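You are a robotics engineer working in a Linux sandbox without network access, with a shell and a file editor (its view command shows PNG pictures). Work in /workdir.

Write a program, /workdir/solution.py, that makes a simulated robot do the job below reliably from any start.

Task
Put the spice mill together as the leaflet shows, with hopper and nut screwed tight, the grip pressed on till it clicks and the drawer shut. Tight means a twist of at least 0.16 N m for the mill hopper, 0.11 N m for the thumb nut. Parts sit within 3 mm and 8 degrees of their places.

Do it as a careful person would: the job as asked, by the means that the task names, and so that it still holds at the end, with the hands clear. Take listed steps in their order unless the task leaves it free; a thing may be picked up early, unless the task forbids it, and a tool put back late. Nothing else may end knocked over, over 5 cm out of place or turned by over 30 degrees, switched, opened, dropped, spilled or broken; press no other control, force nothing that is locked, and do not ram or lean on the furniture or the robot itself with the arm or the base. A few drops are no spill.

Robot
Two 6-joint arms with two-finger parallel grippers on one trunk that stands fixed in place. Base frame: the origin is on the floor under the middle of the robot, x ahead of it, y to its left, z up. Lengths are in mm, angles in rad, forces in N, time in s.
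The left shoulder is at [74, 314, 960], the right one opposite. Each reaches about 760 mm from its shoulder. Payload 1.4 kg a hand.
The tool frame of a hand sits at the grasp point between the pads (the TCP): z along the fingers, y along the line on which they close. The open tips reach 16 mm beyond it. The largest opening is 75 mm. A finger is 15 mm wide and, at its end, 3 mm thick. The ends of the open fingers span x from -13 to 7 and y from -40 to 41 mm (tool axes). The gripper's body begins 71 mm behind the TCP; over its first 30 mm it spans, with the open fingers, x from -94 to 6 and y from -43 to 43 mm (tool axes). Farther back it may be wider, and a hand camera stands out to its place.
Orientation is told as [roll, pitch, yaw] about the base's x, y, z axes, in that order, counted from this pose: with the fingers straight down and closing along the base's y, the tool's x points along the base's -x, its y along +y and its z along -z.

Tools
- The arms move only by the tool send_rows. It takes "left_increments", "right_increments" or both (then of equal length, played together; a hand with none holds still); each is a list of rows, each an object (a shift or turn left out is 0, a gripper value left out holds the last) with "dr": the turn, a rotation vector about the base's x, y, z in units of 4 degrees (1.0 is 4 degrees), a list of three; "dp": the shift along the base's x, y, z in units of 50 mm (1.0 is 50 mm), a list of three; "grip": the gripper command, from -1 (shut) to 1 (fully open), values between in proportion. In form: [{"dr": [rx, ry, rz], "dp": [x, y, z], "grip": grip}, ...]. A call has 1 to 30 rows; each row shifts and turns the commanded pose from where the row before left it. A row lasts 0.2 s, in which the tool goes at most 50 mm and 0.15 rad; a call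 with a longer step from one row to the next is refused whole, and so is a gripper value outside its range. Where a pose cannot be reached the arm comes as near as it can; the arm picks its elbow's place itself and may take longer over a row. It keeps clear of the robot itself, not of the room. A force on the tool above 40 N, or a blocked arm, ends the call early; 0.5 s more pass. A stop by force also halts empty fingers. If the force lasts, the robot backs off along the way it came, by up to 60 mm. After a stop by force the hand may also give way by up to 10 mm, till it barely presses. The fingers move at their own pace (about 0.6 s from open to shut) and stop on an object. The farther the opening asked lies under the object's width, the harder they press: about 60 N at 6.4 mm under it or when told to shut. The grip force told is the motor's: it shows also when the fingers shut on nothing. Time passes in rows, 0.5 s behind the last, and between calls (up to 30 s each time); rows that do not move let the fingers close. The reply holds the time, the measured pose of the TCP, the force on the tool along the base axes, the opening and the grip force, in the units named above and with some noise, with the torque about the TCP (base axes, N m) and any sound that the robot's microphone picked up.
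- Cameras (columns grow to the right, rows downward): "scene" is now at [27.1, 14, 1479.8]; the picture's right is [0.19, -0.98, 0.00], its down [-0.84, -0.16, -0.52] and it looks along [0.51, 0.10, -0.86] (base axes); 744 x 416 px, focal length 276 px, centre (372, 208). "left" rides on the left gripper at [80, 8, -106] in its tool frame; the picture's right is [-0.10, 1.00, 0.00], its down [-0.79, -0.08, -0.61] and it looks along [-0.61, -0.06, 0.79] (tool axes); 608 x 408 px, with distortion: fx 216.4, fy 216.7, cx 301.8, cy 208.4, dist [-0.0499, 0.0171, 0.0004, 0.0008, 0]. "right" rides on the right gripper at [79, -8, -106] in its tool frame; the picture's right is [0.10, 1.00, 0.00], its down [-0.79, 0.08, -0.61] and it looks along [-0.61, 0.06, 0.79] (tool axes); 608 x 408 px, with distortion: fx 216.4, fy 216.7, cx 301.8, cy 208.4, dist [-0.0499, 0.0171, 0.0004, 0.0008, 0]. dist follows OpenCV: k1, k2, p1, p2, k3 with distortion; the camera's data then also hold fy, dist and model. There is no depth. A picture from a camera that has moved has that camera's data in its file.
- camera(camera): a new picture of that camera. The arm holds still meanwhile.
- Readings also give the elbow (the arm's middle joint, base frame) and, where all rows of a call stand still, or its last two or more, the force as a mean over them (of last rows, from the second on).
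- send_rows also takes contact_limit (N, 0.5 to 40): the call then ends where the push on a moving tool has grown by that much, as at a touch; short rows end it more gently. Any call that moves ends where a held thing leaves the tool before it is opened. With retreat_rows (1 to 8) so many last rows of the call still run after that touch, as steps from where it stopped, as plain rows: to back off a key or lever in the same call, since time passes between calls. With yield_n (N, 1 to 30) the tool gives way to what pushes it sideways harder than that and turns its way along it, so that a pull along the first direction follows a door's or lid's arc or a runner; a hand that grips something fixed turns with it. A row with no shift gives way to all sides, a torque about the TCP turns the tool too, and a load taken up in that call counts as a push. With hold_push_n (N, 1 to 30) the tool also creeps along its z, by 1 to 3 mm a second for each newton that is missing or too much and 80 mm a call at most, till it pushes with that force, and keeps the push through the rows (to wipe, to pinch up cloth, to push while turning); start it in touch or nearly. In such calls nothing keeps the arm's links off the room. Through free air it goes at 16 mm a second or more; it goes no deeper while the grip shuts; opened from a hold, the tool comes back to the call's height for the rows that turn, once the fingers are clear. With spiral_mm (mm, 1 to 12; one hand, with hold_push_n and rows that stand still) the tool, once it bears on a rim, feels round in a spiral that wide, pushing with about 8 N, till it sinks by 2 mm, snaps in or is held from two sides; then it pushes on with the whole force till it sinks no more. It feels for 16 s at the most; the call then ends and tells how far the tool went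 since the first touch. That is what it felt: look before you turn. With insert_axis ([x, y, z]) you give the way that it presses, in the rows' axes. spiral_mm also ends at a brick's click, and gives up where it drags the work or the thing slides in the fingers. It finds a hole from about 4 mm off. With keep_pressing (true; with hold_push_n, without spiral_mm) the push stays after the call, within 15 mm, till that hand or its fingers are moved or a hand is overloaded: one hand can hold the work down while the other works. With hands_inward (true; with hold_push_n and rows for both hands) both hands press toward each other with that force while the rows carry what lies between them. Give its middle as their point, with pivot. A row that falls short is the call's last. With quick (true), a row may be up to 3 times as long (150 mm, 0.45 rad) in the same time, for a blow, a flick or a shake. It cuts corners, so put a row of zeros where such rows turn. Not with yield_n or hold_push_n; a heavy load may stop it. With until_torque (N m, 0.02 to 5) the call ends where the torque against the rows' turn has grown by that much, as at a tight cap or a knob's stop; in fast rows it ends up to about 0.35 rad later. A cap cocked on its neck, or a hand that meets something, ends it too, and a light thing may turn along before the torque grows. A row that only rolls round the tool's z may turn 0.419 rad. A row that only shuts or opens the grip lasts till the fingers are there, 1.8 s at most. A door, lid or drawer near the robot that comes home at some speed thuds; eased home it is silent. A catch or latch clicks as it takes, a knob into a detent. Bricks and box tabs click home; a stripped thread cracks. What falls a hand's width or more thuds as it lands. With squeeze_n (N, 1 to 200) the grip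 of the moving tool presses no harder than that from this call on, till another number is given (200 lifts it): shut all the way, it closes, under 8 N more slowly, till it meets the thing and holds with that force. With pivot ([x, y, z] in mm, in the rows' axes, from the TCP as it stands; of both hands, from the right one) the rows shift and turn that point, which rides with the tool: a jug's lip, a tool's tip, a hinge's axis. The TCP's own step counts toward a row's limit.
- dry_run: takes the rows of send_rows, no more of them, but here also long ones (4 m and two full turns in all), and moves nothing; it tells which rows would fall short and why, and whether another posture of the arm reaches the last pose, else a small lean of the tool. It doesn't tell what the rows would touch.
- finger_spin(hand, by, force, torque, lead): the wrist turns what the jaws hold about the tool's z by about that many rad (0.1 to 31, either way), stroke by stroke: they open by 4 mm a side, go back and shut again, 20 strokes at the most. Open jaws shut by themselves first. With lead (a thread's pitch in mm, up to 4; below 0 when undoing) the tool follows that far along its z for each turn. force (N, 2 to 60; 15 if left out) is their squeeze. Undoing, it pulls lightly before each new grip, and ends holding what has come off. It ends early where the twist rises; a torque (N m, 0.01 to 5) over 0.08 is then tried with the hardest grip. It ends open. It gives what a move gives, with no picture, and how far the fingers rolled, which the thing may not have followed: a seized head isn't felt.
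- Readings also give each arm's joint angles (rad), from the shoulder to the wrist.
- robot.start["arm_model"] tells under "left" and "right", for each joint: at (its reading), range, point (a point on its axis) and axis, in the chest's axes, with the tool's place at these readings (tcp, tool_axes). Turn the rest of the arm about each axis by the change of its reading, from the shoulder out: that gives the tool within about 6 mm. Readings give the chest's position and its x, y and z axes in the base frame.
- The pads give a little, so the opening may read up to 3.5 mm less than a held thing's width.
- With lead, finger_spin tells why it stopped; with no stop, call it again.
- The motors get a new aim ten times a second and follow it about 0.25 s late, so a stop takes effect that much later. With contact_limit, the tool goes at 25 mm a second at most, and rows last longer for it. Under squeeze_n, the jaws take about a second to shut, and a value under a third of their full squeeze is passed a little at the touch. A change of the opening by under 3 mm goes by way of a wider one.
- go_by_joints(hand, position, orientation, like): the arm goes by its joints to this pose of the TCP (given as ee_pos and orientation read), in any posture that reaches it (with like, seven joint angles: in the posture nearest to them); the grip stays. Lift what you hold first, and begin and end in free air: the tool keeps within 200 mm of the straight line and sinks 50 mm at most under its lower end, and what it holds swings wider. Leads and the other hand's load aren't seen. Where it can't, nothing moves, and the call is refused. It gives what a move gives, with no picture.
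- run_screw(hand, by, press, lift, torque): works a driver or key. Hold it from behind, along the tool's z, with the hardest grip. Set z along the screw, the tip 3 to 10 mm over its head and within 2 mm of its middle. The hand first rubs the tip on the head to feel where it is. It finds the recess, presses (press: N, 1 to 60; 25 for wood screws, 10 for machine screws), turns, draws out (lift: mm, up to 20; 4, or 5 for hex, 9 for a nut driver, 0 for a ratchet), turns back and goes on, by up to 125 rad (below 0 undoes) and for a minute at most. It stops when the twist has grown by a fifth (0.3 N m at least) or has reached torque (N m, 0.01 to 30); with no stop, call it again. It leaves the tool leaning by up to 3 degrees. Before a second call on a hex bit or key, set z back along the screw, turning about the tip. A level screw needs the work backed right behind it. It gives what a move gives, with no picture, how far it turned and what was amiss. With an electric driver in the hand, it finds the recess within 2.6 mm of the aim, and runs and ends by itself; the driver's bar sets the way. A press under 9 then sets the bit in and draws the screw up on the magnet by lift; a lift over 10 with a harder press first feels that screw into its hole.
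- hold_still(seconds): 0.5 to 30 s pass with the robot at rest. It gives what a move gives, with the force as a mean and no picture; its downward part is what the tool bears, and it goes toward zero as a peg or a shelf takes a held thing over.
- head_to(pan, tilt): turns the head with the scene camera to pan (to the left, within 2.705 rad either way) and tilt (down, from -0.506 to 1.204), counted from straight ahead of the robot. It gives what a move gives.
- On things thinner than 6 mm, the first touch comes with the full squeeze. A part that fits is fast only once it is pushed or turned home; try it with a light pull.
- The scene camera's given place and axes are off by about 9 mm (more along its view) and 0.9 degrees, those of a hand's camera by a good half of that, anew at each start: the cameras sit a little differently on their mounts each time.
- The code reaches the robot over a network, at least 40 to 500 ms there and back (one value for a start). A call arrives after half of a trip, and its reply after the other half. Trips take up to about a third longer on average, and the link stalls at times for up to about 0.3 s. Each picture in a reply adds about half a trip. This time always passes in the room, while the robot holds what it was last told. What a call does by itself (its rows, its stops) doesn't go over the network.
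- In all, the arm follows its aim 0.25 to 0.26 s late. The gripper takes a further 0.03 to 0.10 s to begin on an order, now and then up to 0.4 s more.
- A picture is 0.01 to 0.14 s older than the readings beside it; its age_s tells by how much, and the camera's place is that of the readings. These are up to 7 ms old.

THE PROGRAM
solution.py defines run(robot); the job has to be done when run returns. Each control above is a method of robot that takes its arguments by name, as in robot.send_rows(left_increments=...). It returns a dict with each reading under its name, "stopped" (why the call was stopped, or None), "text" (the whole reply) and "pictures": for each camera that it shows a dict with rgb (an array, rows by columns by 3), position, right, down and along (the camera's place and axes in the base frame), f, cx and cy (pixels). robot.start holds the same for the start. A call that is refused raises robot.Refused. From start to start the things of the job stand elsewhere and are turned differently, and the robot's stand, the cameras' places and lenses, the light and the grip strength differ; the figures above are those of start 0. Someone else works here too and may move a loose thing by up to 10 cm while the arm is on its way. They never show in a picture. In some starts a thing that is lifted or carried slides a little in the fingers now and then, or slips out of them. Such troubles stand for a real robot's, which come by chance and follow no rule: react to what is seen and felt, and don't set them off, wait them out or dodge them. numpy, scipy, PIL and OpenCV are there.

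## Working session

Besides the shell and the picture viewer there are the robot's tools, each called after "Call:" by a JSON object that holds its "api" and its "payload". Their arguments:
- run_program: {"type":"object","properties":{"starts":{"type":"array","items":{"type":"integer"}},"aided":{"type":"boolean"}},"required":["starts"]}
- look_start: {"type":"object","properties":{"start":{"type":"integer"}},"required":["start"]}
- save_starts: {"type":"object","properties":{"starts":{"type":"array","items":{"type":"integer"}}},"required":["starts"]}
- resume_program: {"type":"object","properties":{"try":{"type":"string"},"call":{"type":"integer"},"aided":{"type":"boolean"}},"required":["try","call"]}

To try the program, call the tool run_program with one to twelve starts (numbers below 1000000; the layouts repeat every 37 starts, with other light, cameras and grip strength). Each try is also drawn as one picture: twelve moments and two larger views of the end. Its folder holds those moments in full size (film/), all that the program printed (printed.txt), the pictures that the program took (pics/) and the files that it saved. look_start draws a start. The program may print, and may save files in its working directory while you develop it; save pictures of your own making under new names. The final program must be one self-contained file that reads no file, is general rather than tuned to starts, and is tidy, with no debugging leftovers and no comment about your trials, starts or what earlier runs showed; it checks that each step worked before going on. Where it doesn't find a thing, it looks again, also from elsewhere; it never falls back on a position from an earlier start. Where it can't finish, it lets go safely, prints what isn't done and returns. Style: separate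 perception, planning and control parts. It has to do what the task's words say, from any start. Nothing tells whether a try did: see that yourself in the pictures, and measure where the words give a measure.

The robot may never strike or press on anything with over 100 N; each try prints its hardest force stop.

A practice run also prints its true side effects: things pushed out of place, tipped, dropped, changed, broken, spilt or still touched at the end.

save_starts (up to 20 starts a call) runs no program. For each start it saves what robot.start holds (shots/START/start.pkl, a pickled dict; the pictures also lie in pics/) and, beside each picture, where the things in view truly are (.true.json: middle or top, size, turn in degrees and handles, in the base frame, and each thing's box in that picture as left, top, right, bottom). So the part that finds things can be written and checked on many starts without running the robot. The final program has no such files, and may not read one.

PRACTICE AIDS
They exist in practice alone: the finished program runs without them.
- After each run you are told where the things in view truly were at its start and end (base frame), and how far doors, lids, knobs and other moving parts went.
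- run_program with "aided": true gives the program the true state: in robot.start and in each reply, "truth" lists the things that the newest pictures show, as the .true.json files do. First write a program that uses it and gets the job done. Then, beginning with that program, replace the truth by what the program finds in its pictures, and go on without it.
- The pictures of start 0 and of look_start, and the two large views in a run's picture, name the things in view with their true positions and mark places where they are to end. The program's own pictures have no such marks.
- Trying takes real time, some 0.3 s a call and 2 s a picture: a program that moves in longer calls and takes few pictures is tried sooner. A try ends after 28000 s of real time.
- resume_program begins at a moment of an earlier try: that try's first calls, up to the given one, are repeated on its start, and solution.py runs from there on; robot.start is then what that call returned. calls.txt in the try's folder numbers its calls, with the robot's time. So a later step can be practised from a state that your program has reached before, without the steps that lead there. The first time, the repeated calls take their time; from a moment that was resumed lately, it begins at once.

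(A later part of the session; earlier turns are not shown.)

```bash
cd /workdir; cat src/p4_planning.py
```

```text
# ======================================================================================
# Planning
# ======================================================================================

HOVER = 45.0
TURN_STEP = np.pi / 12
TURNS = np.arange(-12, 12) * TURN_STEP
EASY_PITCH = 0.55
REGRASP_COST = 3.0
NO_LOAD = np.zeros((0, 3))
CHANCE = np.random.default_rng(0)
# The robot's own stand: its plate, its mast, and the feet of the two arms.
STAND = Shape(box((-300, 176), (-480, 480), (0, 861), UNKNOWN),
              box((-300, 50), (-60, 60), (843, 1600), UNKNOWN),
              *(box((-20, 130), (y - 65, y + 65), (843, 1010), UNKNOWN) for y in (-300, 300)))
DRAWER_LANE = Shape(box((-60, 60), (-200, -52), (-20, 80), UNKNOWN))
# The drawer goes in with one corner first.  The middle of its rear end against the opening:
# how far in, how far aside and how far up it is, and the drawer's turn.
DRAWER_WAY = np.array([(-14, 4, -1, 0.17), (-1, 4, -1, 0.17), (1, -6, -1, 0.17), (4, -5, -1, 0.08),
                       (6, -4, -1, 0), (12, -2, -1, 0), (24, 0, 0, 0), (36, 0, 0, 0), (50, 0, 0, 0)])


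class World:
    """Where the things are: loose parts as fits, mounted ones as poses in the case's frame.
    `screwed` holds the angle by which each threaded part has been turned on."""

    def __init__(self):
        self.board = self.case = None
        self.loose, self.mounted, self.screwed = {}, {}, {}
        self.crank_turn = 0.0

    def things(self, *without, case=None):
        """Shapes and poses of all things but these; `case` moves the mill elsewhere."""
        case = self.case if case is None else case
        fixed = [] if self.board is None else [(LEAFLET, self.board),
                                               (BLOCK, self.board @ BLOCK_ON_BOARD)]
        fixed += [] if case is None or CASE in without else [(CASE, case)]
        placed = {part: fit.frame for part, fit in self.loose.items()}
        placed.update({part: case @ seat for part, seat in self.mounted.items()})
        return fixed + [(part.shape, frame) for part, frame in placed.items() if part not in without]

    def knows(self, part):
        return part in self.loose or part in self.mounted

    def mill(self):
        """The case with the parts that are fast in it as one shape, and what it is made of."""
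        parts = [part for part in (drawer, ring, hopper, cover, collar)
                 if part in self.mounted and norm(self.mounted[part][:3, 3] - part.seat[:3, 3]) < 1]
        return Shape(*CASE.solids, *(solid.placed(self.mounted[part]) for part in parts
                                     for solid in part.shape.solids)), [CASE] + parts

    def seat(self, part):
        return spun(self.crank_turn) @ part.seat if part in (crank, grip) else part.seat

    def droop(self, part):
        """How a part leans on its seat: the crank hangs down until the nut is tight."""
        return pose(rotation=about(1, CRANK_DROOP * (part is crank and nut not in self.mounted)))

    def on_thread(self, part):
        """The pose in the case's frame to which a part has been screwed down."""
        left = max(0.0, 1 - self.screwed[part] / part.thread.angle)
        return shifted(part.seat, left * part.thread.length * Z)

    def in_lane(self, shape, frames):
        points = apply(inv(self.case) @ frames, shape.skin(15))
        return (DRAWER_LANE.distance(points.reshape(-1, 3), 1) < 0).reshape(points.shape[:-1]).any(-1)


class Space:
    """The room that an arm has among the things and the balls that cover the other arm.
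    `whim` adds chance to the costs, so that a plan that has failed is not made again."""
    MARGIN = 22.0
    # The robot itself keeps the hand off its stand, and needs less room there than the balls take.
    STAND_RELIEF = 13.0

    def __init__(self, kin, board, things, other_arm, whim=0.0):
        self.kin, self.board, self.things, self.other_arm, self.whim = kin, board, things, other_arm, whim

    def clearances(self, q, gap, load=NO_LOAD):
        """For a stack of postures: how far arm and load are from the floor under them, and from all
        else, which includes the board's edge.  Balls far from the fingertips count as larger, as
        their place is less sure."""
        centres, radii = self.kin.balls(q, gap)
        tips = self.kin.forward(q)
        radii = radii + 0.035 * np.clip(norm(centres[0] - tips[0, :3, 3], axis=1) - 40, 0, 200)
        centres = np.concatenate([apply(tips, load), centres], 1)
        radii = np.r_[np.zeros(len(load)), radii]
        points, sizes = centres.reshape(-1, 3), np.tile(radii, len(q))

        def from_thing(shape, frame):
            gaps = shape.distance(apply(inv(frame), points), sizes + self.MARGIN) - sizes
            return gaps.reshape(len(q), -1)

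        from_stand = from_thing(STAND, np.eye(4))[:, :-5]
        from_stand[:, -len(HAND_BALLS):] += self.STAND_RELIEF
        free = from_stand.min(1)
        for thing in self.things:
            free = np.minimum(free, from_thing(*thing).min(1))
        others, other_radii = self.other_arm
        near = norm(tips[:, None, :3, 3] - others, axis=2).min(1) < 380
        if near.any():
            gaps = cdist(centres[near].reshape(-1, 3), others) - other_radii - 8
            free[near] = np.minimum(free[near], (gaps.min(1).reshape(-1, len(radii)) - radii).min(1))
        floor = (centres[..., 2] - radii - TABLE_TOP).min(1)
        if self.board is not None:
            from_board = from_thing(SLAB, self.board)
            beside = (abs(apply(inv(self.board), centres)[..., :2]) > SLAB.high[:2]).any(-1)
            floor = np.minimum(floor, from_board.min(1))
            free = np.minimum(free, np.where(beside, from_board, np.inf).min(1))
        return floor, np.minimum(free, self.MARGIN)

    def costs(self, frames, gap):
        """How awkward each tool pose is; infinite where it can't be taken."""
        q = self.kin.inverse(frames.reshape(-1, 4, 4))
        slack, costs = self.kin.slack(q), np.full(len(q), np.inf)
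        reached = np.flatnonzero(slack > 0.04)
        for batch in np.array_split(reached, len(reached) // 400 + 1) if len(reached) else ():
            floor, free = self.clearances(q[batch], gap)
            awkward = 3 * np.exp(-abs(free) / 3) + 2 * np.exp(-slack[batch] / 0.1) + 0.1 * q[batch, 5] ** 2
            costs[batch] = np.where((floor > -0.5) & (free > 1), awkward, np.inf)
        costs += self.whim * (CHANCE.random() + CHANCE.random(len(costs)) / 2)
        return costs.reshape(frames.shape[:-2])

    def route(self, start, goal, gap, load=NO_LOAD):
        """Postures that lead to the goal by straight moves of the joints, or None."""
        ends = np.array([start, goal])
        at_ends = np.minimum(*self.clearances(ends, gap, load)) - 1.5
        shares = np.linspace(0, 1, 31)[1:, None]

        def legs(a, b):
            """Length of each leg and how much too close it comes to anything."""
            q = (a[:, None] + shares * (b - a)[:, None]).reshape(-1, 6)
            free, away = np.minimum(*self.clearances(q, gap, load)), norm(q[:, None] - ends, axis=2)
            wanted, least = (np.minimum((at_ends + growth * away).min(1), most)
                             for growth, most in ((40, self.MARGIN - 1), (5, 9)))
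            lack = np.where(free < least, np.inf, np.maximum(wanted - free, 0))
            return norm((a - b) * JOINT_LEVERS, axis=-1) + 50 * lack.reshape(-1, len(shares)).max(1)

        direct = norm((start - goal) * JOINT_LEVERS)
        routes = [(legs(ends[:1], ends[1:])[0], [goal])]
        if routes[0][0] > direct + 50:
            stops = self.stops_between(ends, gap, load)
            there, onward = legs(ends[:1], stops), legs(stops, ends[1:])
            routes.append(((there + onward).min() + 50, [stops[(there + onward).argmin()], goal]))
            if min(cost for cost, _ in routes) > direct + 300:
                firsts, lasts = (np.argsort(costs + 2 * (1050 - self.kin.forward(stops)[:, 2, 3]).clip(0))[:12]
                                 for costs in (there, onward))
                a, b = np.array(list(itertools.product(firsts, lasts))).T
                costs = there[a] + legs(stops[a], stops[b]) + onward[b] + 100
                routes.append((costs.min(), [stops[a[costs.argmin()]], stops[b[costs.argmin()]], goal]))
        cost, postures = min(routes, key=lambda route: route[0])
        return postures if np.isfinite(cost) else None

    def stops_between(self, ends, gap, load):
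        """Postures in free air to go by: above both ends, and strewn along the way."""
        above = shifted(self.kin.forward(ends), np.array([25, 50, 80, 120, 170])[:, None, None] * Z)
        chance = np.random.default_rng(0)
        strewn = ends[0] + chance.uniform(-0.2, 1.2, (600, 1)).clip(0, 1) * (ends[1] - ends[0])
        strewn += chance.random((600, 1)) * chance.normal((0, -0.4, 0, 0, 0, 0), (0.2, 0.4, 0.4, 0.4, 0.3, 0.3),
                                                          (600, 6))
        above, strewn = (q[self.kin.slack(q) > 0.04] for q in (self.kin.inverse(above).reshape(-1, 6), strewn))
        return np.vstack([above, strewn[np.minimum(*self.clearances(strewn, gap, load)) > 15][:90]])

    def free_turn(self, frame, centre, gap, stretch=0.35):
        """The lowest and highest angle by which the tool can revolve about an upright line.  A
        stretched arm is hard to place, so an elbow that is little bent opens by `stretch` at most."""
        angles, limits = np.radians(np.arange(4, 200, 4)), []
        least_bend = min(0.95, self.kin.inverse(frame)[2] - stretch)
        for sign in (-1, 1):
            frames = revolved(frame, sign * angles, centre)
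            free = np.isfinite(self.costs(frames, gap)) & (self.kin.inverse(frames)[:, 2] > least_bend)
            limits.append(sign * np.r_[0, angles][np.argmin(np.r_[free, False])])
        return limits


def viewpoints(space, point, ranges):
    """Tool poses from which the hand's camera sees a point, with range, bearing and elevation."""
    options = np.array(list(itertools.product(ranges, np.arange(-1.2, 1.3, 0.3), (0.6, 0.85, 1.1),
                                              (-0.3, 0, 0.3), (-0.2, 0, 0.2))))
    reach, bearing, elevation, aside, roll = options.T
    yaw = bearing + heading(point - space.kin.base)
    eyes = point + reach[:, None] * np.c_[-np.cos(yaw) * np.cos(elevation),
                                          -np.sin(yaw) * np.cos(elevation), np.sin(elevation)]
    frames = tool(eyes, yaw + aside, np.pi / 2 - elevation - 0.25, roll) @ pose(-space.kin.mount[:3, 3])
    easy = space.costs(frames, 75) < 0.9
    return frames[easy], options[easy]


def lookout(space, point, reach, bearing):
    """The viewpoint nearest to this range and bearing, and how far off that it is."""
    frames, options = viewpoints(space, point, (reach, reach + 50, reach + 100))
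    offness = norm((options - [reach, bearing, 1.0, 0, 0]) / [150, 1, 0.5, 0.6, 0.4], axis=1)
    for index in np.argsort(offness):
        eye = apply(frames[index], space.kin.mount[:3, 3])
        line = eye + np.linspace(0, 0.75, 30)[:, None] * (point - eye)
        if all(shape.distance(apply(inv(frame), line), 20).min() > 15
               for shape, frame in space.things if shape in (CASE, LEAFLET)):
            return offness[index], frames[index]
    return np.inf, None


def calibration_views(space, point, count):
    """Viewpoints that together tell most about the errors of the arm's joints."""
    frames, options = viewpoints(space, point, (230, 290, 350))
    q, slopes = space.kin.inverse(frames), []
    for nudge in np.diag(Kinematics.SPREAD[:7]):
        offsets = nudge[:6] + nudge[6] * np.sin(q[:, 1:2]) * np.eye(6)[1]
        motion = space.kin.forward(q + offsets) @ np.linalg.inv(frames)
        slopes.append(np.c_[apply(motion, point[None])[:, 0] - point,
                            Rotation.from_matrix(motion[:, :3, :3]).as_rotvec() / 0.005])
    slopes += [np.tile(row, (len(q), 1)) for row in np.diag([10, 10, 0, 0, 0, 4])[[0, 1, 5]]]
    slopes = np.stack(slopes, -1)
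    gains = slopes.swapaxes(1, 2) @ slopes
    chosen = [norm((options - [290, 0, 0.85, 0, 0]) / [200, 1, 1, 1, 1], axis=1).argmin()]
    while len(chosen) < count:
        chosen.append(np.linalg.slogdet(np.eye(10) + gains[chosen].sum(0) + gains)[1].argmax())
    return frames[chosen[:1] + sorted(chosen[1:], key=lambda index: q[index, 5])]


@dataclass(eq=False)
class Grasp:
    """The tool's pose in a part's frame, and how far the fingers open for it."""
    hold: Hold
    pitch: float
    gap: float
    frame: np.ndarray


@dataclass
class Move:
    """One arm takes a part from one pose to another; `mounts` if that is its way into the mill."""
    part: Part
    arm: str
    grasp: Grasp
    start: np.ndarray
    end: np.ndarray
    mounts: bool
    cost: float


def grasps_of(part, spare, holds=None):
    found = []
    for hold in holds or part.holds:
        gap = min(75.0, hold.width + 2 * spare)
        balls = hand_balls(gap)
        for spin, pitch in itertools.product(hold.spins, TURNS):
            frame = pose(hold.point, about(0, hold.roll)) @ tool(0 * Z, spin, pitch) @ pose(-hold.depth * Z)
            if (part.shape.distance(apply(frame, balls[:, :3]), 60) > balls[:, 3] + 2).all():
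                found.append(Grasp(hold, pitch, gap, frame))
    return found


def variants(part, frames):
    """All poses that are the same for this part, along a new last axis of the stack."""
    return frames[..., None, :, :] @ spun(TURNS if part.is_round else np.zeros(1))


def pick_costs(space, grasps, frames, lifts, slant):
    """For each grasp and each pose of a lying part: how awkward it is to take or leave it so."""
    costs = np.full((len(grasps),) + frames.shape[:-2], np.inf)
    for row, grasp in zip(costs, grasps):
        tools = frames @ grasp.frame
        pitch = np.arctan2(-tools[..., 2, 0], -tools[..., 2, 2])
        usable = (pitch > -0.8) & (pitch < 1.1) & (abs(tools[..., 2, 1]) < slant)
        for lift in lifts:
            cost = space.costs(shifted(tools[usable], lift * Z), grasp.gap)
            row[usable] = cost if lift == lifts[0] else np.maximum(row[usable], cost)
            usable &= np.isfinite(row)
        row += 0.7 * abs(pitch - EASY_PITCH) + 2 * (pitch < -0.7) + 1.5 * abs(tools[..., 2, 1]) + grasp.hold.cost
    return costs


def run_lengths(free):
    """For each entry on a circle of turns: how many free ones lie in a row with it."""
    rolled = [[np.roll(free, way * k, -1) for k in range(free.shape[-1])] for way in (-1, 1)]
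    return np.maximum(np.cumprod(rolled, 1).sum((0, 1)) - 1, 0)


def drawer_way(case, side):
    depth, aside, up, turn = DRAWER_WAY.T
    rear = pose(np.c_[-side * aside, depth - 52, drawer.seat[2, 3] + up], about(2, side * turn))
    return case @ rear @ pose(-DRAWER.high[1] * Y)


def drawer_side(case, kin):
    """The drawer is first turned toward the line from the shoulder."""
    return np.sign(wrap(heading(case[:3, 3] - kin.base) - heading(case[:3, 1]), np.pi) + 1e-6)


def mount_costs(space, world, part, grasps):
    """For each grasp: how awkward it is to mount the part with it, and the part's pose for that."""
    if part is drawer:
        way = drawer_way(world.case, drawer_side(world.case, space.kin))
        ends, ways = way[:1], np.array([[shifted(way[0], HOVER * Z), way[0], way[4], way[6]]])
    else:
        seat = world.case @ world.seat(part)
        ends = seat @ spun(TURNS)
        ways = shifted(ends[:, None], np.array([0, part.entry / 2, part.entry + 30])[:, None] * Z)
    costs = np.array([np.full(len(ways), np.inf) if abs(grasp.pitch) > 1.4 or grasp.hold.roll
                      else space.costs(ways @ grasp.frame, grasp.gap).max(1) for grasp in grasps])
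    if part.thread or part is crank:
        room = run_lengths(np.isfinite(costs))
        costs += np.where(room > 3, 16 / np.maximum(room, 1), np.inf)
    if part is crank:
        costs[:, TURNS != 0] = np.inf
    if part is grip:
        costs += 0.8 * abs(np.sin(TURNS))
    if part is drawer:
        costs += [[0.8 * np.isinf(space.costs(way[7:] @ grasp.frame, grasp.gap)).sum()] for grasp in grasps]
    costs += np.array([[1.2 * abs(grasp.pitch - EASY_PITCH) + 3 * (grasp.pitch > 1.1)
                        + grasp.hold.cost * (1 + grasp.hold.cost)] for grasp in grasps])
    return costs.min(1), ends[costs.argmin(1)]


def rest_poses(world, part, rolls, avoid=()):
    """Poses on free spots of the board in which a part can be put down."""
    spots = apply(world.board, np.mgrid[-135:140:45, -280:290:40, 0:1].reshape(3, -1).T)
    rotations = np.concatenate([about(2, np.zeros(1) if part.is_round and roll in (0, HEAD) else TURNS)
                                @ about(0, roll) for roll in rolls])
    shape = part.shape
    offsets = -(rotations @ shape.middle) * [1, 1, 0]
    offsets[:, 2] = -(rotations[:, 2] @ shape.corners.T).min(1)
    frames = pose(spots[:, None] + offsets, rotations).reshape(-1, 4, 4)
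    points = apply(frames, shape.skin(15))
    free = (abs(apply(inv(world.board), points)[..., :2]) < BOARD.high[:2] - 12).all((1, 2))
    for other, frame in world.things(part) + list(avoid):
        gaps = other.distance(apply(inv(frame), points[free].reshape(-1, 3)), 30)
        free[free] = gaps.reshape(-1, points.shape[1]).min(1) > 24
    if part is not drawer and drawer not in world.mounted:
        free &= ~world.in_lane(shape, frames)
    frames = frames[free]
    return frames[np.random.default_rng(0).permutation(len(frames))[:500]]


def canonical(part, frame):
    """A round part's pose, spun so that its x is level."""
    return frame @ spun(np.arctan2(-frame[2, 0], frame[2, 1])) if part.is_round else frame


def rest_rolls(part, frame):
    """How a part may be put down on its way from this pose to an upright one."""
    tilt, rolls = angle_between(frame[:3, 2], Z), [] if part is spindle else [0]
    if tilt > 1:
        rolls.append(np.sign(frame[2, 1]) * SIDE if part is crank else part.rolls[0])
    if tilt > 2.2:
        rolls.append(SIDE + 0.2 if part.is_round else HEAD)
    return rolls


def plan_move(spaces, world, part, lift, mount_spaces=None, avoid=(), spare=9.0):
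    """The first move on the easiest way to mount a part, putting it down in between if need be.
    Without `mount_spaces` the part is only to be set aside, clear of `avoid`."""
    grasps = grasps_of(part, spare)
    starts = variants(part, canonical(part, world.loose[part].frame))
    picks = {arm: pick_costs(space, grasps, starts, (0, 15, lift), 0.75) for arm, space in spaces.items()}
    goals = {arm: mount_costs(space, world, part, grasps) for arm, space in (mount_spaces or {}).items()}

    def best(onward, mounts):
        moves = []
        for arm, (costs, ends) in onward.items():
            totals = picks[arm].min(1) + costs
            index = totals.argmin()
            moves.append(Move(part, arm, grasps[index], starts[picks[arm][index].argmin()],
                              ends[index], mounts, totals[index]))
        return moves

    moves = best(goals, True)
    if min((move.cost for move in moves), default=np.inf) > REGRASP_COST + 2.5:
        rolls = rest_rolls(part, starts[0])
        rests = variants(part, rest_poses(world, part, rolls, avoid)) if rolls else []
        if len(rests):
            moves += best(via_rests(spaces, grasps, rests, goals, starts[0]), False)
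    move = min(moves, key=lambda move: move.cost, default=None)
    return move if move and np.isfinite(move.cost) else None


def via_rests(spaces, grasps, rests, goals, start):
    """For each arm and grasp: the cost of going on by way of a rest, and the part's pose there."""
    tables = {arm: pick_costs(space, grasps, rests, (0, HOVER), 0.1) for arm, space in spaces.items()}
    least = {arm: table.min(2) for arm, table in tables.items()}
    toll = REGRASP_COST + norm(rests[:, 0, :3, 3] - start[:3, 3], axis=1) / 600
    to_go = {arm: goals[arm][0] if arm in goals else np.full(len(grasps), np.inf) for arm in spaces}
    onward = toll if goals else toll + np.abs(rests[:, 0, 2, 2] - 1)
    for _ in range(3 if goals else 0):
        onward = toll + np.min([(least[arm] + to_go[arm][:, None]).min(0) for arm in spaces], axis=0)
        to_go = {arm: np.minimum(to_go[arm], (least[arm] + onward).min(1)) for arm in spaces}
    found = {}
    for arm, table in tables.items():
        totals = (table + onward[:, None]).reshape(len(grasps), -1)
        found[arm] = totals.min(1), rests.reshape(-1, 4, 4)[totals.argmin(1)]
    return found


def knob_pushes():
    """Ways to set the shut fingers against the end of the drawer's knob."""
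    hold, balls = Hold((0, -29, 22.6), 0, 6, cost=2.5), hand_balls(0)
    for spin, pitch in itertools.product(TURNS[::2], TURNS[12:17]):
        for frame in shifted(tool(hold.point, spin, pitch) @ pose(-hold.depth * Z), -np.arange(12)[:, None] * Y):
            if (DRAWER.distance(apply(frame, balls[:, :3]), 60) > balls[:, 3]).all():
                yield Grasp(hold, pitch, 0, frame)
                break


def plan_shutting(spaces, case, out):
    """The arm and the grasp that best push the drawer in from this far out, and how far out that
    leaves it.  While it would droop, it is better held."""
    outs = np.linspace(out, 0, 9)
    frames = case @ shifted(drawer.seat, -outs[:, None] * Y)
    frames = np.concatenate([shifted(frames[:1], HOVER * Z), frames])
    grasps = grasps_of(drawer, 8, KNOB + drawer.holds[:1]) + list(knob_pushes())
    best = (np.inf, None, None, None)
    for (arm, space), grasp in itertools.product(spaces.items(), grasps):
        costs = np.maximum.accumulate(space.costs(frames @ grasp.frame, grasp.gap))[3:]
        costs += 0.7 * abs(grasp.pitch - EASY_PITCH) + grasp.hold.cost + 4 * (outs[2:] > 0) + outs[2:] / 10
        costs += 20 * (out > 55 and not grasp.gap)
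        best = min(best, (costs.min(), arm, grasp, outs[2:][costs.argmin()]), key=lambda option: option[0])
    return best[1:]


def plan_steadying(spaces, crank_frame, turner=None):
    """Which arm turns the nut, and the tool pose with which the other one straddles the end of
    the crank meanwhile.  Also gives the number of turn steps that this leaves to the first."""
    best = (0, None, None, None)
    seat = crank_frame @ inv(crank.seat) @ nut.seat @ spun(TURNS)
    turning = np.array([seat @ grasp.frame for grasp in grasps_of(nut, 6) if 0.5 < grasp.pitch < 1.1])
    for (name, space), (helper, helper_space) in itertools.permutations(spaces.items()):
        for turn, pitch in itertools.product(TURNS[9:16], (0.6, 0.9, 1.2)) if helper != turner else ():
            frame = crank_frame @ tool([CRANK_REACH, 0, 5], np.pi + turn, pitch) @ pose(-6 * Z)
            cost = helper_space.costs(np.array([frame, frame @ pose(-HOVER * Z)]), 36).max()
            if np.isfinite(cost):
                balls = helper_space.kin.balls(helper_space.kin.inverse(frame), 24)
                beside = Space(space.kin, space.board, space.things, balls)
                room = run_lengths(np.isfinite(beside.costs(turning, 36))).max()
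                best = max(best, (room - cost - abs(turn), name, frame, beside), key=lambda option: option[0])
    return best


def plan_crank_turn(spaces, world):
    """The crank's direction: as on the leaflet, or the nearest in which the arms can work."""
    ratings = {}
    for turn in sorted(TURNS[::2], key=abs):
        trial = copy.copy(world)
        trial.crank_turn = turn
        frame = world.case @ trial.seat(crank)
        mount = min(mount_costs(space, trial, crank, grasps_of(crank, 9))[0].min() for space in spaces.values())
        beside = {arm: Space(space.kin, space.board, space.things + [(CRANK, frame)], space.other_arm)
                  for arm, space in spaces.items()}
        ratings[turn] = min(plan_steadying(beside, frame)[0] - 7, 4 - mount) if mount < np.inf else -np.inf
        if ratings[turn] > 0:
            break
    return max(ratings, key=ratings.get)


def crank_way(world):
    """The angle that takes the crank to the leaflet's direction; from far off, by the robot's side."""
    ways = -world.crank_turn + 2 * np.pi * np.array([-1, 0, 1])
    halfway = world.case @ spun(-ways / 2) @ grip.seat
    return ways[(abs(ways) + halfway[:, 0, 3] / 100).argmin()]


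def plan_swing(spaces, world):
    """The arm and the grasp on the mounted grip that take the crank farthest along its way."""
    angles = np.linspace(0, crank_way(world), 17)
    frames = world.case @ spun(angles) @ world.seat(grip)
    frames = variants(grip, np.concatenate([shifted(frames[:1], HOVER * Z), frames]))
    best = (0, None, None)
    for (arm, space), grasp in itertools.product(spaces.items(), grasps_of(grip, 9)):
        if 0.2 < grasp.pitch < 1.1:
            costs = np.maximum.accumulate(space.costs(frames @ grasp.frame, grasp.gap))[2:]
            gains = abs(angles[1:, None]) + 1.5 - costs - abs(grasp.pitch - EASY_PITCH)
            turned = replace(grasp, frame=spun(TURNS[gains.max(0).argmax()]) @ grasp.frame)
            best = max(best, (gains.max(), arm, turned), key=lambda option: option[0])
    return best[1:]
```

View /workdir/v/a.png

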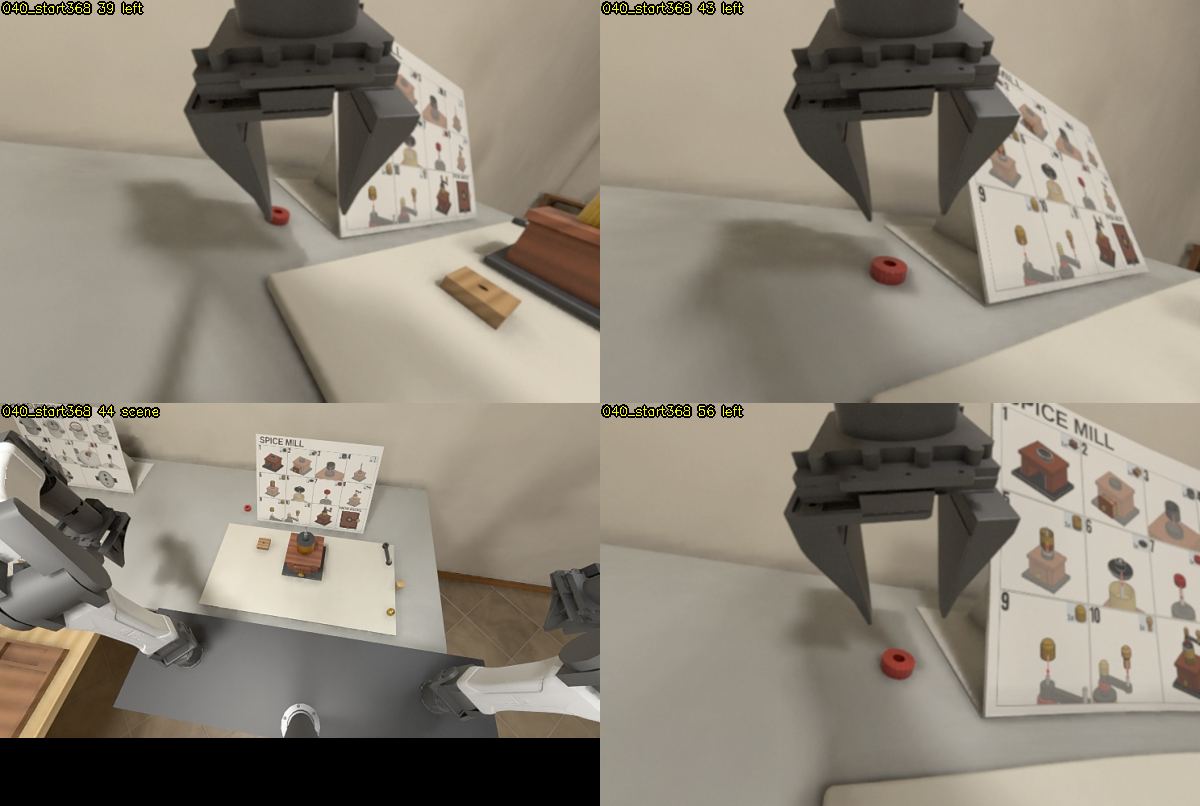

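```bash
cd /workdir; cat src/p6_job.py
```

```text
# ======================================================================================
# The job
# ======================================================================================

FOUND = 0.55
TIME_LIMIT = 3000.0
PARKED = {name: tool([220, 500 * side, 1010]) for name, side in SIDES.items()}
# Room above the table that the hands leave alone while things may be anywhere in it.
LOW_CLUTTER = Shape(box((-230, 260), (-520, 520), (0, 62), UNKNOWN))
HIGH_CLUTTER = Shape(box((-230, 260), (-520, 520), (0, 135), UNKNOWN))
AROUND = Shape(box((-110, 110), (-110, 110), (-60, 60), UNKNOWN))
SEARCH_PATTERN = [(0, 0), (0, 0), (-2.2, 0), (2.2, 0), (0, 2), (0, -2)] + [
    tuple(radius * level(angle)[:2]) for radius in (3.6, 5.5) for angle in (0, 3.1, 1, 4.2, 2.1, 5.2)]


class Mover:
    """Takes the arms from place to place among the things."""

    def __init__(self, body, world):
        self.body, self.world, self.whim = body, world, 0.0

    def space(self, arm, *without, clutter=None, parked=False, whim=0.0):
        other = self.body.other(arm)
        balls = other.kin.balls(other.kin.inverse(PARKED[other.name]), 75) if parked else other.balls()
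        extra = [(clutter, self.world.board)] if clutter else []
        return Space(arm.kin, self.world.board, self.world.things(*without) + extra, balls, whim)

    def spaces(self, *without):
        """Each arm's room while the other one is parked."""
        return {name: self.space(arm, *without, parked=True, whim=self.whim)
                for name, arm in self.body.arms.items()}

    def travel(self, arm, frame, clutter=None):
        goal = arm.kin.inverse(frame)
        if norm((goal - arm.q) * JOINT_LEVERS) < 25 and frame is PARKED[arm.name]:
            return
        if arm.kin.slack(goal) < 0:
            raise Setback(f"the {arm.name} arm can't reach its next pose")
        route = self.space(arm, clutter=clutter).route(arm.q, goal, arm.gap, arm.cargo())
        if route is None:
            raise Setback(f"no free way for the {arm.name} arm")
        for posture in route:
            arm.swing_to(posture)

    def reach(self, arm, frame, clutter):
        """Travels to a pose that can be done without; tells whether the arm got there."""
        try:
            self.travel(arm, frame, clutter)
        except Setback:
            return False
        return True

    def park(self, *arms):
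        for arm in arms or self.body.arms.values():
            self.travel(arm, PARKED[arm.name])

    def set_gap(self, arm, gap):
        """Sets the opening of empty fingers, and first takes them away from what they might touch."""
        gaps = np.linspace(arm.gap, gap, 4) if abs(gap - arm.gap) > 1.5 else ()
        if any(min(self.space(arm).clearances(arm.q[None], between)) < 6 for between in gaps):
            self.park(arm)
        arm.set_gap(gap)

    def rise(self, arm, height):
        """Goes straight up by this much, or as far as the arm reaches."""
        frames = shifted(arm.pose, np.linspace(0, height, int(height / 20) + 2)[1:, None] * Z)
        frames = frames[arm.kin.slack(arm.kin.inverse(frames)) > 0]
        if len(frames):
            arm.glide(*frames, pace=20)
            arm.learn_sag(0.9 if arm.part else 0.5)


class Observer:
    """Keeps the world up to date by looking."""

    def __init__(self, body, world, mover):
        self.body, self.world, self.mover = body, world, mover
        self.last_seen, self.missed_at = {}, {part: [] for part in PARTS}

    def survey(self):
        """Finds board and case, calibrates cameras and arms on them, and finds the parts."""
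        world = self.world
        self.mover.park()
        self.find_furniture()
        self.calibrate()
        world.loose[spindle] = Fit(world.board @ BLOCK_ON_BOARD @ pose(BLOCK_FLOOR * Z),
                                   floor=BOARD_TOP + BLOCK_FLOOR, play=0.02)
        views = []
        for name, arm in self.body.arms.items():
            for aside in (130, 310):
                views += self.look_at(apply(world.board, [10, SIDES[name] * aside, 0]), 270, 0, [arm])
            self.mover.travel(arm, PARKED[name], LOW_CLUTTER)
        views.append(self.body.look("scene"))
        for part in (drawer, hopper, cover, crank, collar, nut, grip, ring):
            self.find_in(views, part)

    def find_furniture(self):
        body, world = self.body, self.world
        for clear, head in itertools.product((0.74, 0.55), (None, (0.3, 0.9), (-0.3, 0.9), (0.1, 1.05))):
            if head:
                body.turn_head(*head)
            body.calibration = None
            view = body.look("scene")
            board = find_board(view)
            calibration = Calibration({name: arm.kin for name, arm in body.arms.items()},
                                      levelled(board.frame), levelled(board.frame))
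            calibration.add("scene", "board", Sighting(view, BOARD, board, (0.3, 0.0005)))
            calibration.solve(2)
            body.calibration, world.board = calibration, calibration.places["board"]
            case = self.find_case(body.place(view, "scene"))
            spy.log("board %.2f case %.2f" % (board.support, case.score))  #dev
            if board.support > clear and case.score > FOUND:
                calibration.first["case"] = levelled(case.frame)
                calibration.add("scene", "case", Sighting(view, CASE, case, (0.3, 0.0005)))
                calibration.solve(1)
                world.board, world.case = calibration.places["board"], calibration.places["case"]
                return
        raise Impasse("the board with the mill's case is not to be seen")

    def find_case(self, view):
        world = self.world
        ways = [(rotation, BOARD_TOP, 0.004, 1) for rotation in about(2, TURNS)]
        shape, members = world.mill()
        return locate([view], shape, lambda point: ways, (world.board, *TABLE),
                      world.things(*members, *world.mounted), 2)

    def calibrate(self):
        body, world, calibration = self.body, self.world, self.body.calibration
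        taken = []
        for name, arm in body.arms.items():
            space = self.mover.space(arm, clutter=HIGH_CLUTTER)
            frames = calibration_views(space, apply(world.case, CASE.middle), 5)
            views, gaps = [], []
            for index, (frame, gap) in enumerate(zip(frames, (75, 50, 25, 8, 75))):
                arm.set_gap(gap)
                self.mover.reach(arm, frame, HIGH_CLUTTER)
                view = body.look(name)
                prior = spread(18, 0.06) if index < 3 else spread(8, 0.04)
                fit = track(view, CASE, calibration.places["case"], prior, [], 16)
                spy.log("cal %s %.2f" % (name, fit.score), 2)  #dev
                if fit.score > FOUND:
                    calibration.add(name, "case", Sighting(view, CASE, fit))
                    calibration.solve(1)
                views.append(view)
                gaps.append(round(arm.gap, 1))
            calibration.add(name, "fingers", find_fingers(views, gaps, arm.kin.given_mount))
            taken += [(name, view) for view in views]
            self.mover.travel(arm, PARKED[name], HIGH_CLUTTER)
        calibration.solve(2)
        for name, view in taken:
            view.frame = calibration.camera(name, view.given)
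            fit = refine([(view, BOARD, [(CASE, calibration.places["case"])])],
                         calibration.places["board"], spread(2, 0.004), (3, 2, 1.3, 0.9))
            calibration.add(name, "board", Sighting(view, BOARD, fit))
        misfits = calibration.solve(2)
        world.board, world.case = calibration.places["board"], calibration.places["case"]
        spy.calibrated(body, world, misfits)  #dev

    def mind_the_time(self):
        if self.body.readings["time"] > TIME_LIMIT:
            raise Impasse("it takes too long")

    def look_at(self, point, reach, bearing, arms=None):
        """A picture of a point by the hand that is best placed for it; none if neither can."""
        self.mind_the_time()
        arms = arms or list(self.body.arms.values())
        options = [(*lookout(self.mover.space(arm, clutter=LOW_CLUTTER, parked=True), point, reach, bearing), arm)
                   for arm in arms]
        _, frame, arm = min(options, key=lambda option: option[0] + norm(option[2].pose[:3, 3] - point) / 600)
        if frame is None:
            return []
        self.mover.park(self.body.other(arm))
        if arm.part is None:
            self.mover.set_gap(arm, 75)
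        return [self.body.look(arm.name)] if self.mover.reach(arm, frame, LOW_CLUTTER) else []

    def find_in(self, views, part):
        """Looks for a part in pictures; places where a close look did not show it count for less."""
        world = self.world

        def ways(point):
            trust = 0.85 ** sum(norm((point - place)[:2]) < 45 for place in self.missed_at[part])
            return [(*way, odds * trust) for *way, odds in ways_to_lie(part, world.board, point)]

        fit = locate(views, part.shape, ways, (world.board, *TABLE), world.things(part))
        spy.found(world, part, fit, "find")  #dev
        if fit.score > part.clear:
            world.loose[part] = replace(fit, odds=max(fit.odds, 0.9))
        return fit.score > part.clear

    def search(self, part):
        """Looks for a part around where it was last, and then all over the table from several sides."""
        world, near, views = self.world, self.last_seen.get(part), []
        by_mill = near is not None and norm((near - world.case[:3, 3])[:2]) < 130
        if by_mill and self.find_on_mill(part):
            return
        spots = [(apply(world.board, [x, y, 0]), bearing) for bearing in (0.6, -0.6)
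                 for x, y in ((0, 280), (0, -280), (-90, 0), (130, 180), (130, -180))]
        if near is not None:
            near, bearing = np.r_[near[:2], BOARD_TOP], CHANCE.uniform(-0.3, 0.3)
            spots = [(near, bearing + 0.45)] + sorted(spots, key=lambda spot: norm(spot[0] - near))
            views = self.look_at(near, 230, bearing - 0.45)
        for count, (point, bearing) in enumerate(spots):
            views = views[-1:] + self.look_at(point, 230, bearing)
            if self.find_in(views, part) or (count == (0 if by_mill else 5) and self.find_on_case(part)):
                return

    def lose(self, part):
        self.last_seen[part] = apply(self.world.loose.pop(part).frame, part.shape.middle)

    def look_on_mill(self, part):
        """A fresh look for a part on its way into the mill; the fit is in the case's frame."""
        world = self.world
        for view in self.look_at(apply(world.case @ world.seat(part), part.shape.middle), 210, 0):
            return self.sight_mounted(view, self.sight_mill(view), part)
        return Fit(world.seat(part))

    def find_on_mill(self, part):
        """Looks whether a lost part has stayed on its way into the mill, or dropped into place."""
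        world, fit = self.world, self.look_on_mill(part)
        off = (fit.frame - world.seat(part))[:3, 3]
        spy.log("on mill? %s %.2f %s" % (part.name, fit.score, off.round(1)))  #dev
        turned = world.screwed.pop(part, 0.0)
        if fit.score < part.clear - 0.13:
            return False
        if part is drawer:
            world.mounted[part] = shifted(drawer.seat, off[1] * Y)
        elif norm(off) < 2.5 and not part.thread and part is not grip:
            world.mounted[part] = world.seat(part)
        else:
            world.loose[part] = Fit(world.case @ fit.frame, play=0.05)
            if part.thread and (turned > 2 * np.pi or norm(off) < part.thread.length + 3.5):
                world.screwed[part] = turned
        return True

    def find_on_case(self, part):
        """Looks whether a lost part has fallen onto the top of the case."""
        world = self.world
        top = shifted(world.case, CASE_TOP.high[2] * Z)
        ways = [(rotation, top[2, 3], play, odds)
                for rotation, _, play, odds in ways_to_lie(part, world.board, world.board[:3, 3])]
        views = [view for bearing in (0.7, -0.7) for view in self.look_at(top[:3, 3], 230, bearing)]
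        fit = locate(views, part.shape, lambda point: ways, (top, CASE_TOP.low[:2], CASE_TOP.high[:2]),
                     world.things(part))
        spy.found(world, part, fit, "on case?")  #dev
        if fit.score > part.clear + 0.05:
            world.loose[part] = fit
        return part in world.loose

    def check_table(self):
        """Makes sure with the head camera that the things are where they were last seen, and
        searches for those that are not."""
        world = self.world
        self.mind_the_time()
        self.mover.park()
        view = self.body.look("scene")
        self.follow_board(view)
        shape, members = world.mill()
        mill = track(view, shape, world.case, spread((3, 3, 1), (0.005, 0.005, 0.03)), world.things(*members), 2)
        moved = step_between(world.case, mill.frame, world.case[:3, 3])
        spy.log("mill in scene %.2f %s %.1f" % (mill.score, moved[:3].round(1), np.degrees(moved[5])), 2)  #dev
        if mill.score < FOUND or norm(moved[:2]) > 5 or abs(moved[5]) > 0.035:
            self.refind_case(view)
        for part, fit in list(world.loose.items()):
            others = world.things(part)
            if part is spindle or fit.floor is None or visibility(view, part.shape, fit.frame, others) < 0.8:
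                continue
            spy.log("  still %s %.2f" % (part.name, overlap(view, part.shape, fit.frame, others, 3)), 3)  #dev
            if overlap(view, part.shape, fit.frame, others, 3) < 0.15:
                spy.log("GONE " + part.name)  #dev
                self.lose(part)
        for part in PARTS:
            if not world.knows(part):
                self.search(part)

    def follow_board(self, view):
        """If the board has slid, so has all that stands on it."""
        world = self.world
        fit = refine([(view, BOARD, world.things())], world.board, spread((10, 10, 0.01), (1e-4, 1e-4, 0.02)),
                     (5, 4, 3, 2, 1.3, 0.9))
        moved = step_between(world.board, fit.frame, world.board[:3, 3])
        spy.log("board in scene %.2f %s %.1f" % (fit.support, moved[:3].round(1), np.degrees(moved[5])), 2)  #dev
        if fit.support > 0.4 and norm(moved[:2]) + 200 * abs(moved[5]) > 4:
            spy.log("BOARD MOVED")  #dev
            motion = levelled(fit.frame) @ inv(world.board)
            world.board, world.case = motion @ world.board, motion @ world.case
            for loose in world.loose.values():
                if loose.floor != TABLE_TOP:
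                    loose.frame = motion @ loose.frame

    def refind_case(self, scene):
        world = self.world
        shape, members = world.mill()
        fit = self.find_case(scene)
        spy.log("REFIND CASE %.2f" % fit.score)  #dev
        if fit.score > FOUND:
            world.case = levelled(fit.frame)
        for bearing in (0, 0.6):
< truncated lines 301-670 >
...rawer)
            spy.log("knob %s gap %.0f p%.0f left %.0f: seen %.2f %s, thought out %.1f" % (name, grasp.gap, np.degrees(grasp.pitch), left, fit.score, fit.frame[:3, 3].round(1), out))  #dev
            point = np.array(grasp.hold.point)
            at = apply(fit.frame if fit.score > 0.4 else world.mounted[drawer], point) - point
            out = self.push_drawer(arm, case, at, grasp, left)
            shut = not left and out < 3.5
            world.mounted[drawer] = drawer.seat if shut else shifted(drawer.seat, -max(out, 2) * Y)
            self.mover.rise(arm, HOVER)
            if shut:
                return
        raise Setback("the drawer doesn't shut")

    def push_drawer(self, arm, case, at, grasp, left):
        """Pushes the drawer from this place until it is `left` short of shut; gives how far out it stays."""
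        if grasp.gap:
            self.pinch(arm, drawer, case @ pose(at), grasp)
        else:
            self.come_down(arm, case @ pose(at - 5 * Y) @ grasp.frame, 0)
        held = arm.grasp if arm.part else grasp.frame
        depths = np.linspace(at[1] + 3, drawer.seat[1, 3] + (-left if left else 12), 5)
        heights = drawer.seat[2, 3] + np.array([1, 2, 2, 2, 2 if left else 5])
        arm.glide(*(case @ pose(np.c_[0 * depths, depths, heights]) @ held), pace=6)
        out = drawer.seat[1, 3] - (inv(case) @ arm.pose @ inv(held))[1, 3]
        spy.log("pushed: out %.1f F %s" % (out, arm.reading("ft_force")))  #dev
        if arm.part:
            arm.release()
        else:
            arm.glide(shifted(arm.pose, -8 * case[:3, 1]))
        return out

    def hover(self, arm, end):
        """Takes the held part to just above where it goes onto the mill."""
        spy.fault(self, arm, end)  #dev
        self.carry(arm, shifted(end, (arm.part.entry + 30) * Z))
        arm.settle(shifted(end, (arm.part.entry + 14) * Z) @ arm.grasp, 4)

    @staticmethod
    def probes(arm):
        """Small shifts to try in turn where a part meets an edge."""
        ahead = level(heading(-arm.pose[:3, 0]))
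        return np.array(SEARCH_PATTERN) @ [ahead, np.cross(Z, ahead)]

    def put_on(self, arm, end):
        """Takes the held part over the mill and lets it down, feeling about where it meets an
        edge.  Gives the pose in which it has come to rest.  The nut sinks so little that it takes
        a picture to tell."""
        part = arm.part
        self.hover(arm, end)
        _, seat = self.line_up(arm, part.entry + 14)
        landing, top = part.thread.length if part.thread else 0, part.entry + 4
        for count, shift in enumerate(self.probes(arm)):
            self.descend(arm, shifted(seat, shift), top, landing)
            spy.log("  lower %s: %.1f F %s" % (SEARCH_PATTERN[count], self.height(arm, seat), arm.reading("ft_force")))  #dev
            if part is crank and 3 < self.height(arm, seat) < 18:
                self.find_square(arm, shifted(seat, shift))
            if part is nut or self.beside(arm, seat) or (self.height(arm, seat) > landing + 2.8 and count % 4 < 2):
                _, seat = self.sight_seat(arm)
                spy.log("  seen at %s" % (arm.held_pose - seat)[:3, 3].round(1))  #dev
            if self.beside(arm, seat):
                spy.log("BESIDE")  #dev
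                self.mover.rise(arm, max(6, part.entry + 14 - self.height(arm, seat)))
                _, seat = self.line_up(arm, part.entry + 14)
            elif self.height(arm, seat) < landing + part.leeway:
                return shifted(seat, self.height(arm, seat) * Z)
            top = min(self.height(arm, seat) + 4, part.entry + 4)
            arm.glide(shifted(arm.pose, 6 * Z))
        raise Setback(f"the {part.name} doesn't go down to its seat")

    def press_on(self, arm, end):
        """Feels for the crank's pin with the grip, lightly as the crank turns away at a push, and
        presses harder and harder until it clicks.  Gives the pose in which the grip is fast."""
        self.hover(arm, end)
        for shift in self.probes(arm):
            _, seat = self.line_up(arm, grip.entry + 12)
            seated = shifted(seat, shift) @ arm.grasp
            arm.settle(shifted(seated, (grip.entry + 4) * Z))
            arm.glide(shifted(seated, 9 * Z), pace=5)
            spy.log("  touch %s: %.1f F %s" % (shift.round(1), self.height(arm, seat), arm.reading("ft_force")))  #dev
            if self.height(arm, seat) < 14.5:
                arm.glide(shifted(seated, -5 * Z), pace=5)
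                spy.log("  down: %.1f F %s" % (self.height(arm, seat), arm.reading("ft_force")))  #dev
            for force in (6, 10, 14):
                if -3.5 < self.height(arm, seat) < 14.5 and not self.body.clicked:
                    arm.press(force)
                    spy.log("  press %d: %.1f F %s" % (force, self.height(arm, seat), arm.reading("ft_force")))  #dev
            arm.relax()
            if self.body.clicked or (abs(self.height(arm, seat)) < 4 and not self.comes_off(arm)):
                return shifted(seat, min(self.height(arm, seat), 2) * Z)
            arm.glide(shifted(arm.pose, (grip.entry + 12 - self.height(arm, seat)) * Z), pace=8)
        raise Setback("the grip doesn't click onto its pin")

    @staticmethod
    def height(arm, seat):
        return (arm.held_pose - seat)[2, 3]

    @staticmethod
    def beside(arm, seat):
        return norm((arm.held_pose - seat)[:2, 3]) > 9

    def descend(self, arm, seat, top, bottom):
        """Lets the held part straight down between two heights, or until something holds it up."""
        arm.settle(shifted(seat, top * Z) @ arm.grasp)
        for height in np.linspace(top, bottom, int((top - bottom) / 25) + 2)[1:]:
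            arm.glide(shifted(seat, (height - 6 * (height == bottom)) * Z) @ arm.grasp, pace=6)
            if self.height(arm, seat) > height + 4:
                break

    def find_square(self, arm, seat):
        """Turns the crank to and fro on the spindle's square until it drops, and back again."""
        seated, axis, angle = seat @ arm.grasp, seat[:3, 3], 0.0
        low, high = self.mover.space(arm).free_turn(shifted(seated, 8 * Z), axis, arm.gap, 0.1)
        for end in [end for end in np.clip([0.9, -0.9, 1.7, -1.7], low, high) if end] + [0.0]:
            dropped = self.height(arm, seat) < 8
            end = 0.0 if dropped else end
            angles = np.linspace(angle, end, int(abs(end - angle) / (0.14 if dropped else 0.06)) + 2)
            arm.glide(*revolved(shifted(seated, (-2 if dropped else 5) * Z), angles, axis))
            spy.log("  square %.2f: %.1f" % (end, self.height(arm, seat)))  #dev
            angle = end
            if self.height(arm, seat) > 22:
                return
            if end == 0:
                break
        arm.glide(shifted(seated, -6 * Z))

    def fasten(self, arm, rest):
        """Makes the held part fast where it rests on the mill and lets go of it.  What hasn't been felt
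        to be tight or heard to click is checked by sight."""
        world, part = self.world, arm.part
        if part.thread:
            self.screw(arm, rest)
        world.mounted[part] = world.seat(part)
        if part is grip:
            self.swing_crank(arm)
        arm.release()
        view = None if part.thread or part is grip else self.body.look(arm.name)
        self.mover.rise(arm, max(35, BOARD_TOP + 205 - arm.pose[2, 3]) if spindle in world.mounted else 40)
        if view:
            self.verify(view, part)

    def screw(self, arm, rest):
        """Screws the held part tight.  For the nut the other hand steadies the crank, and afterwards
        takes it back by as much as it has given way."""
        world, part, start = self.world, arm.part, rest @ arm.grasp
        world.screwed.setdefault(part, 0.0)
        helper = self.steady_crank(arm) if part is nut else None
        steadied = helper and helper.pose
        low, high = self.mover.space(arm).free_turn(start, rest[:3, 3], min(75, arm.width + 13))
        spy.log("strokes %.2f %.2f" % (low, high))  #dev
        if high - low < 0.4:
            raise Setback(f"there is no room to turn the {part.name}")
        tight = Screwing(arm, start, rest[:3, 3], max(low, -2.0), min(high, 2.0), world.screwed).run()
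        if not tight:
            if part is hopper and self.comes_off(arm):
                del world.screwed[part]
            raise Setback(f"the {part.name} doesn't get tight")
        if helper:
            arm.release()
            helper.glide(steadied, pace=6)
            helper.set_gap(36)
            helper.glide(helper.pose @ pose(-HOVER * Z))

    @staticmethod
    def comes_off(arm):
        """Whether a light pull lifts the held part.  Not for the nut: the spindle would come along."""
        before = arm.pose[2, 3]
        arm.glide(shifted(arm.pose, 14 * Z))
        arm.relax()
        return arm.pose[2, 3] > before + 6

    def steady_crank(self, arm):
        """Puts the other hand's fingers on both sides of the crank's end."""
        world, helper = self.world, self.body.other(arm)
        spaces = {arm.name: self.mover.space(arm), helper.name: self.mover.space(helper)}
        _, _, frame, _ = plan_steadying(spaces, world.case @ world.mounted[crank], arm.name)
        if frame is None:
            raise Setback("the crank can't be steadied")
        on_crank = inv(world.case @ world.mounted[crank]) @ frame
        helper.set_gap(44)
        self.mover.travel(helper, frame @ pose(-HOVER * Z))
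        case = self.observer.look_at_crank(helper)
        frame = case @ world.mounted[crank] @ on_crank
        helper.set_gap(36)
        helper.settle(frame @ pose(-22 * Z), 2.5)
        helper.settle(frame, 1.8)
        helper.set_gap(23)
        return helper

    def swing_crank(self, arm):
        """Takes the crank round by its grip toward the direction that the leaflet shows."""
        world = self.world
        for count in range(4):
            start, axis = arm.pose, self.observer.look_at_crank(arm)[:3, 3]
            angle = np.clip(crank_way(world), *self.mover.space(arm, crank, grip).free_turn(start, axis, 44))
            if abs(angle) > 0.02:
                arm.glide(*revolved(start, np.linspace(0, angle, int(abs(angle) / 0.1) + 2)[1:], axis))
                world.crank_turn += wrap(heading(arm.held_pose[:3, 3] - axis)
                                         - heading((start @ inv(arm.grasp))[:3, 3] - axis))
                world.mounted.update({part: world.seat(part) for part in (crank, grip)})
                spy.log("swung to %.1f" % np.degrees(world.crank_turn))  #dev
            elif count:
                break
            if not count:
                self.right_spindle(arm, axis)

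    @staticmethod
    def right_spindle(arm, axis):
        """Pressing on the grip makes the spindle lean within its play; a light push takes that back."""
        inward = level(heading(axis - arm.held_pose[:3, 3]))
        push = 10 * inward + 4 * Z
        before, push = arm.pose, spy.push(inward)  #dev
        arm.glide(shifted(arm.pose, push), pace=4)
        spy.pushed(arm, before, inward)  #dev
        arm.relax()
        spy.pushed(arm, before, inward)  #dev

    def point_crank(self):
        """Takes new holds on the grip for as long as the crank points elsewhere than on the leaflet."""
        world, mover = self.world, self.mover
        for _ in range(4):
            name, grasp = plan_swing(mover.spaces(crank, grip), world) if abs(world.crank_turn) > 0.1 else (None, None)
            if name is None:
                return
            spy.log("SWING %s p%.0f from %.0f" % (name, np.degrees(grasp.pitch), np.degrees(world.crank_turn)))  #dev
            arm = self.body.arms[name]
            mover.park(self.body.other(arm))
            mover.set_gap(arm, 50)
            mover.travel(arm, shifted(world.case @ world.seat(grip) @ grasp.frame, HOVER * Z))
            planned, case = world.crank_turn, self.observer.look_at_crank(arm)
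            if abs(wrap(world.crank_turn - planned)) < 0.2:
                self.pinch(arm, grip, case @ world.seat(grip), grasp)
                self.swing_crank(arm)
                arm.release()
                mover.rise(arm, HOVER)

    def verify(self, view, part):
        """Checks in a picture that a part sits on its seat; if not, it counts as loose or lost."""
        world, observer = self.world, self.observer
        case = observer.sight_mill(view)
        fit = observer.sight_mounted(view, case, part)
        spy.verified(world, part, fit, (fit.frame - world.seat(part))[:3, 3], angle_between(fit.frame[:3, 2], Z))  #dev
        if observer.sight_crank(view, case) if part is crank else self.is_seated(part, fit):
            return
        fit = observer.look_on_mill(part)
        spy.verified(world, part, fit, (fit.frame - world.seat(part))[:3, 3], angle_between(fit.frame[:3, 2], Z))  #dev
        if not self.is_seated(part, fit):
            del world.mounted[part]
            if fit.score > part.clear - 0.13:
                world.loose[part] = Fit(world.case @ fit.frame, play=0.05)
            raise Setback(f"the {part.name} is not on its seat")

    def is_seated(self, part, fit):
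        """A faint sighting shows that a part is there, but only a clear one how high it sits."""
        too_high = (fit.frame - self.world.seat(part))[2, 3] > 3.7
        return fit.score > part.clear - 0.22 and not (too_high and fit.score > FOUND)

    def inspect(self):
        """A last look at the drawer, which is shut again if it has crept out."""
        world, observer = self.world, self.observer
        front = apply(world.case @ drawer.seat, KNOB[0].point)
        arm = min(self.body.arms.values(), key=lambda arm: abs(unit(front - arm.kin.base) @ world.case[:3, 1] - 0.3))
        for view in observer.look_at(front, 220, 0, [arm]):
            fit = observer.sight_mounted(view, observer.sight_mill(view), drawer)
            out = (drawer.seat - fit.frame)[1, 3]
            spy.log("INSPECT drawer %.2f out %.1f" % (fit.score, out))  #dev
            if fit.score > 0.4 and out > 4:
                world.mounted[drawer] = shifted(drawer.seat, -out * Y)
                self.shut_drawer()

    def stand_clear(self):
        """Empties the hands and takes them away from the things."""
        try:
            self.free_hands()
        except (Setback, Impasse):
            pass
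        for arm in self.body.arms.values():
            try:
                self.mover.park(arm)
            except Setback:
                self.mover.rise(arm, 60)


def run(robot):
    assembler = Assembler(robot)
    try:
        assembler.assemble()
        print("The spice mill is put together.")
    except (Impasse, Setback, robot.Refused) as reason:
        missing = ", ".join(part.name for part in PARTS if part not in assembler.done)
        print(f"Not finished: {reason}. Not done: {missing or 'shutting the drawer'}.")
    assembler.stand_clear()
    spy.end(assembler)  #dev
```

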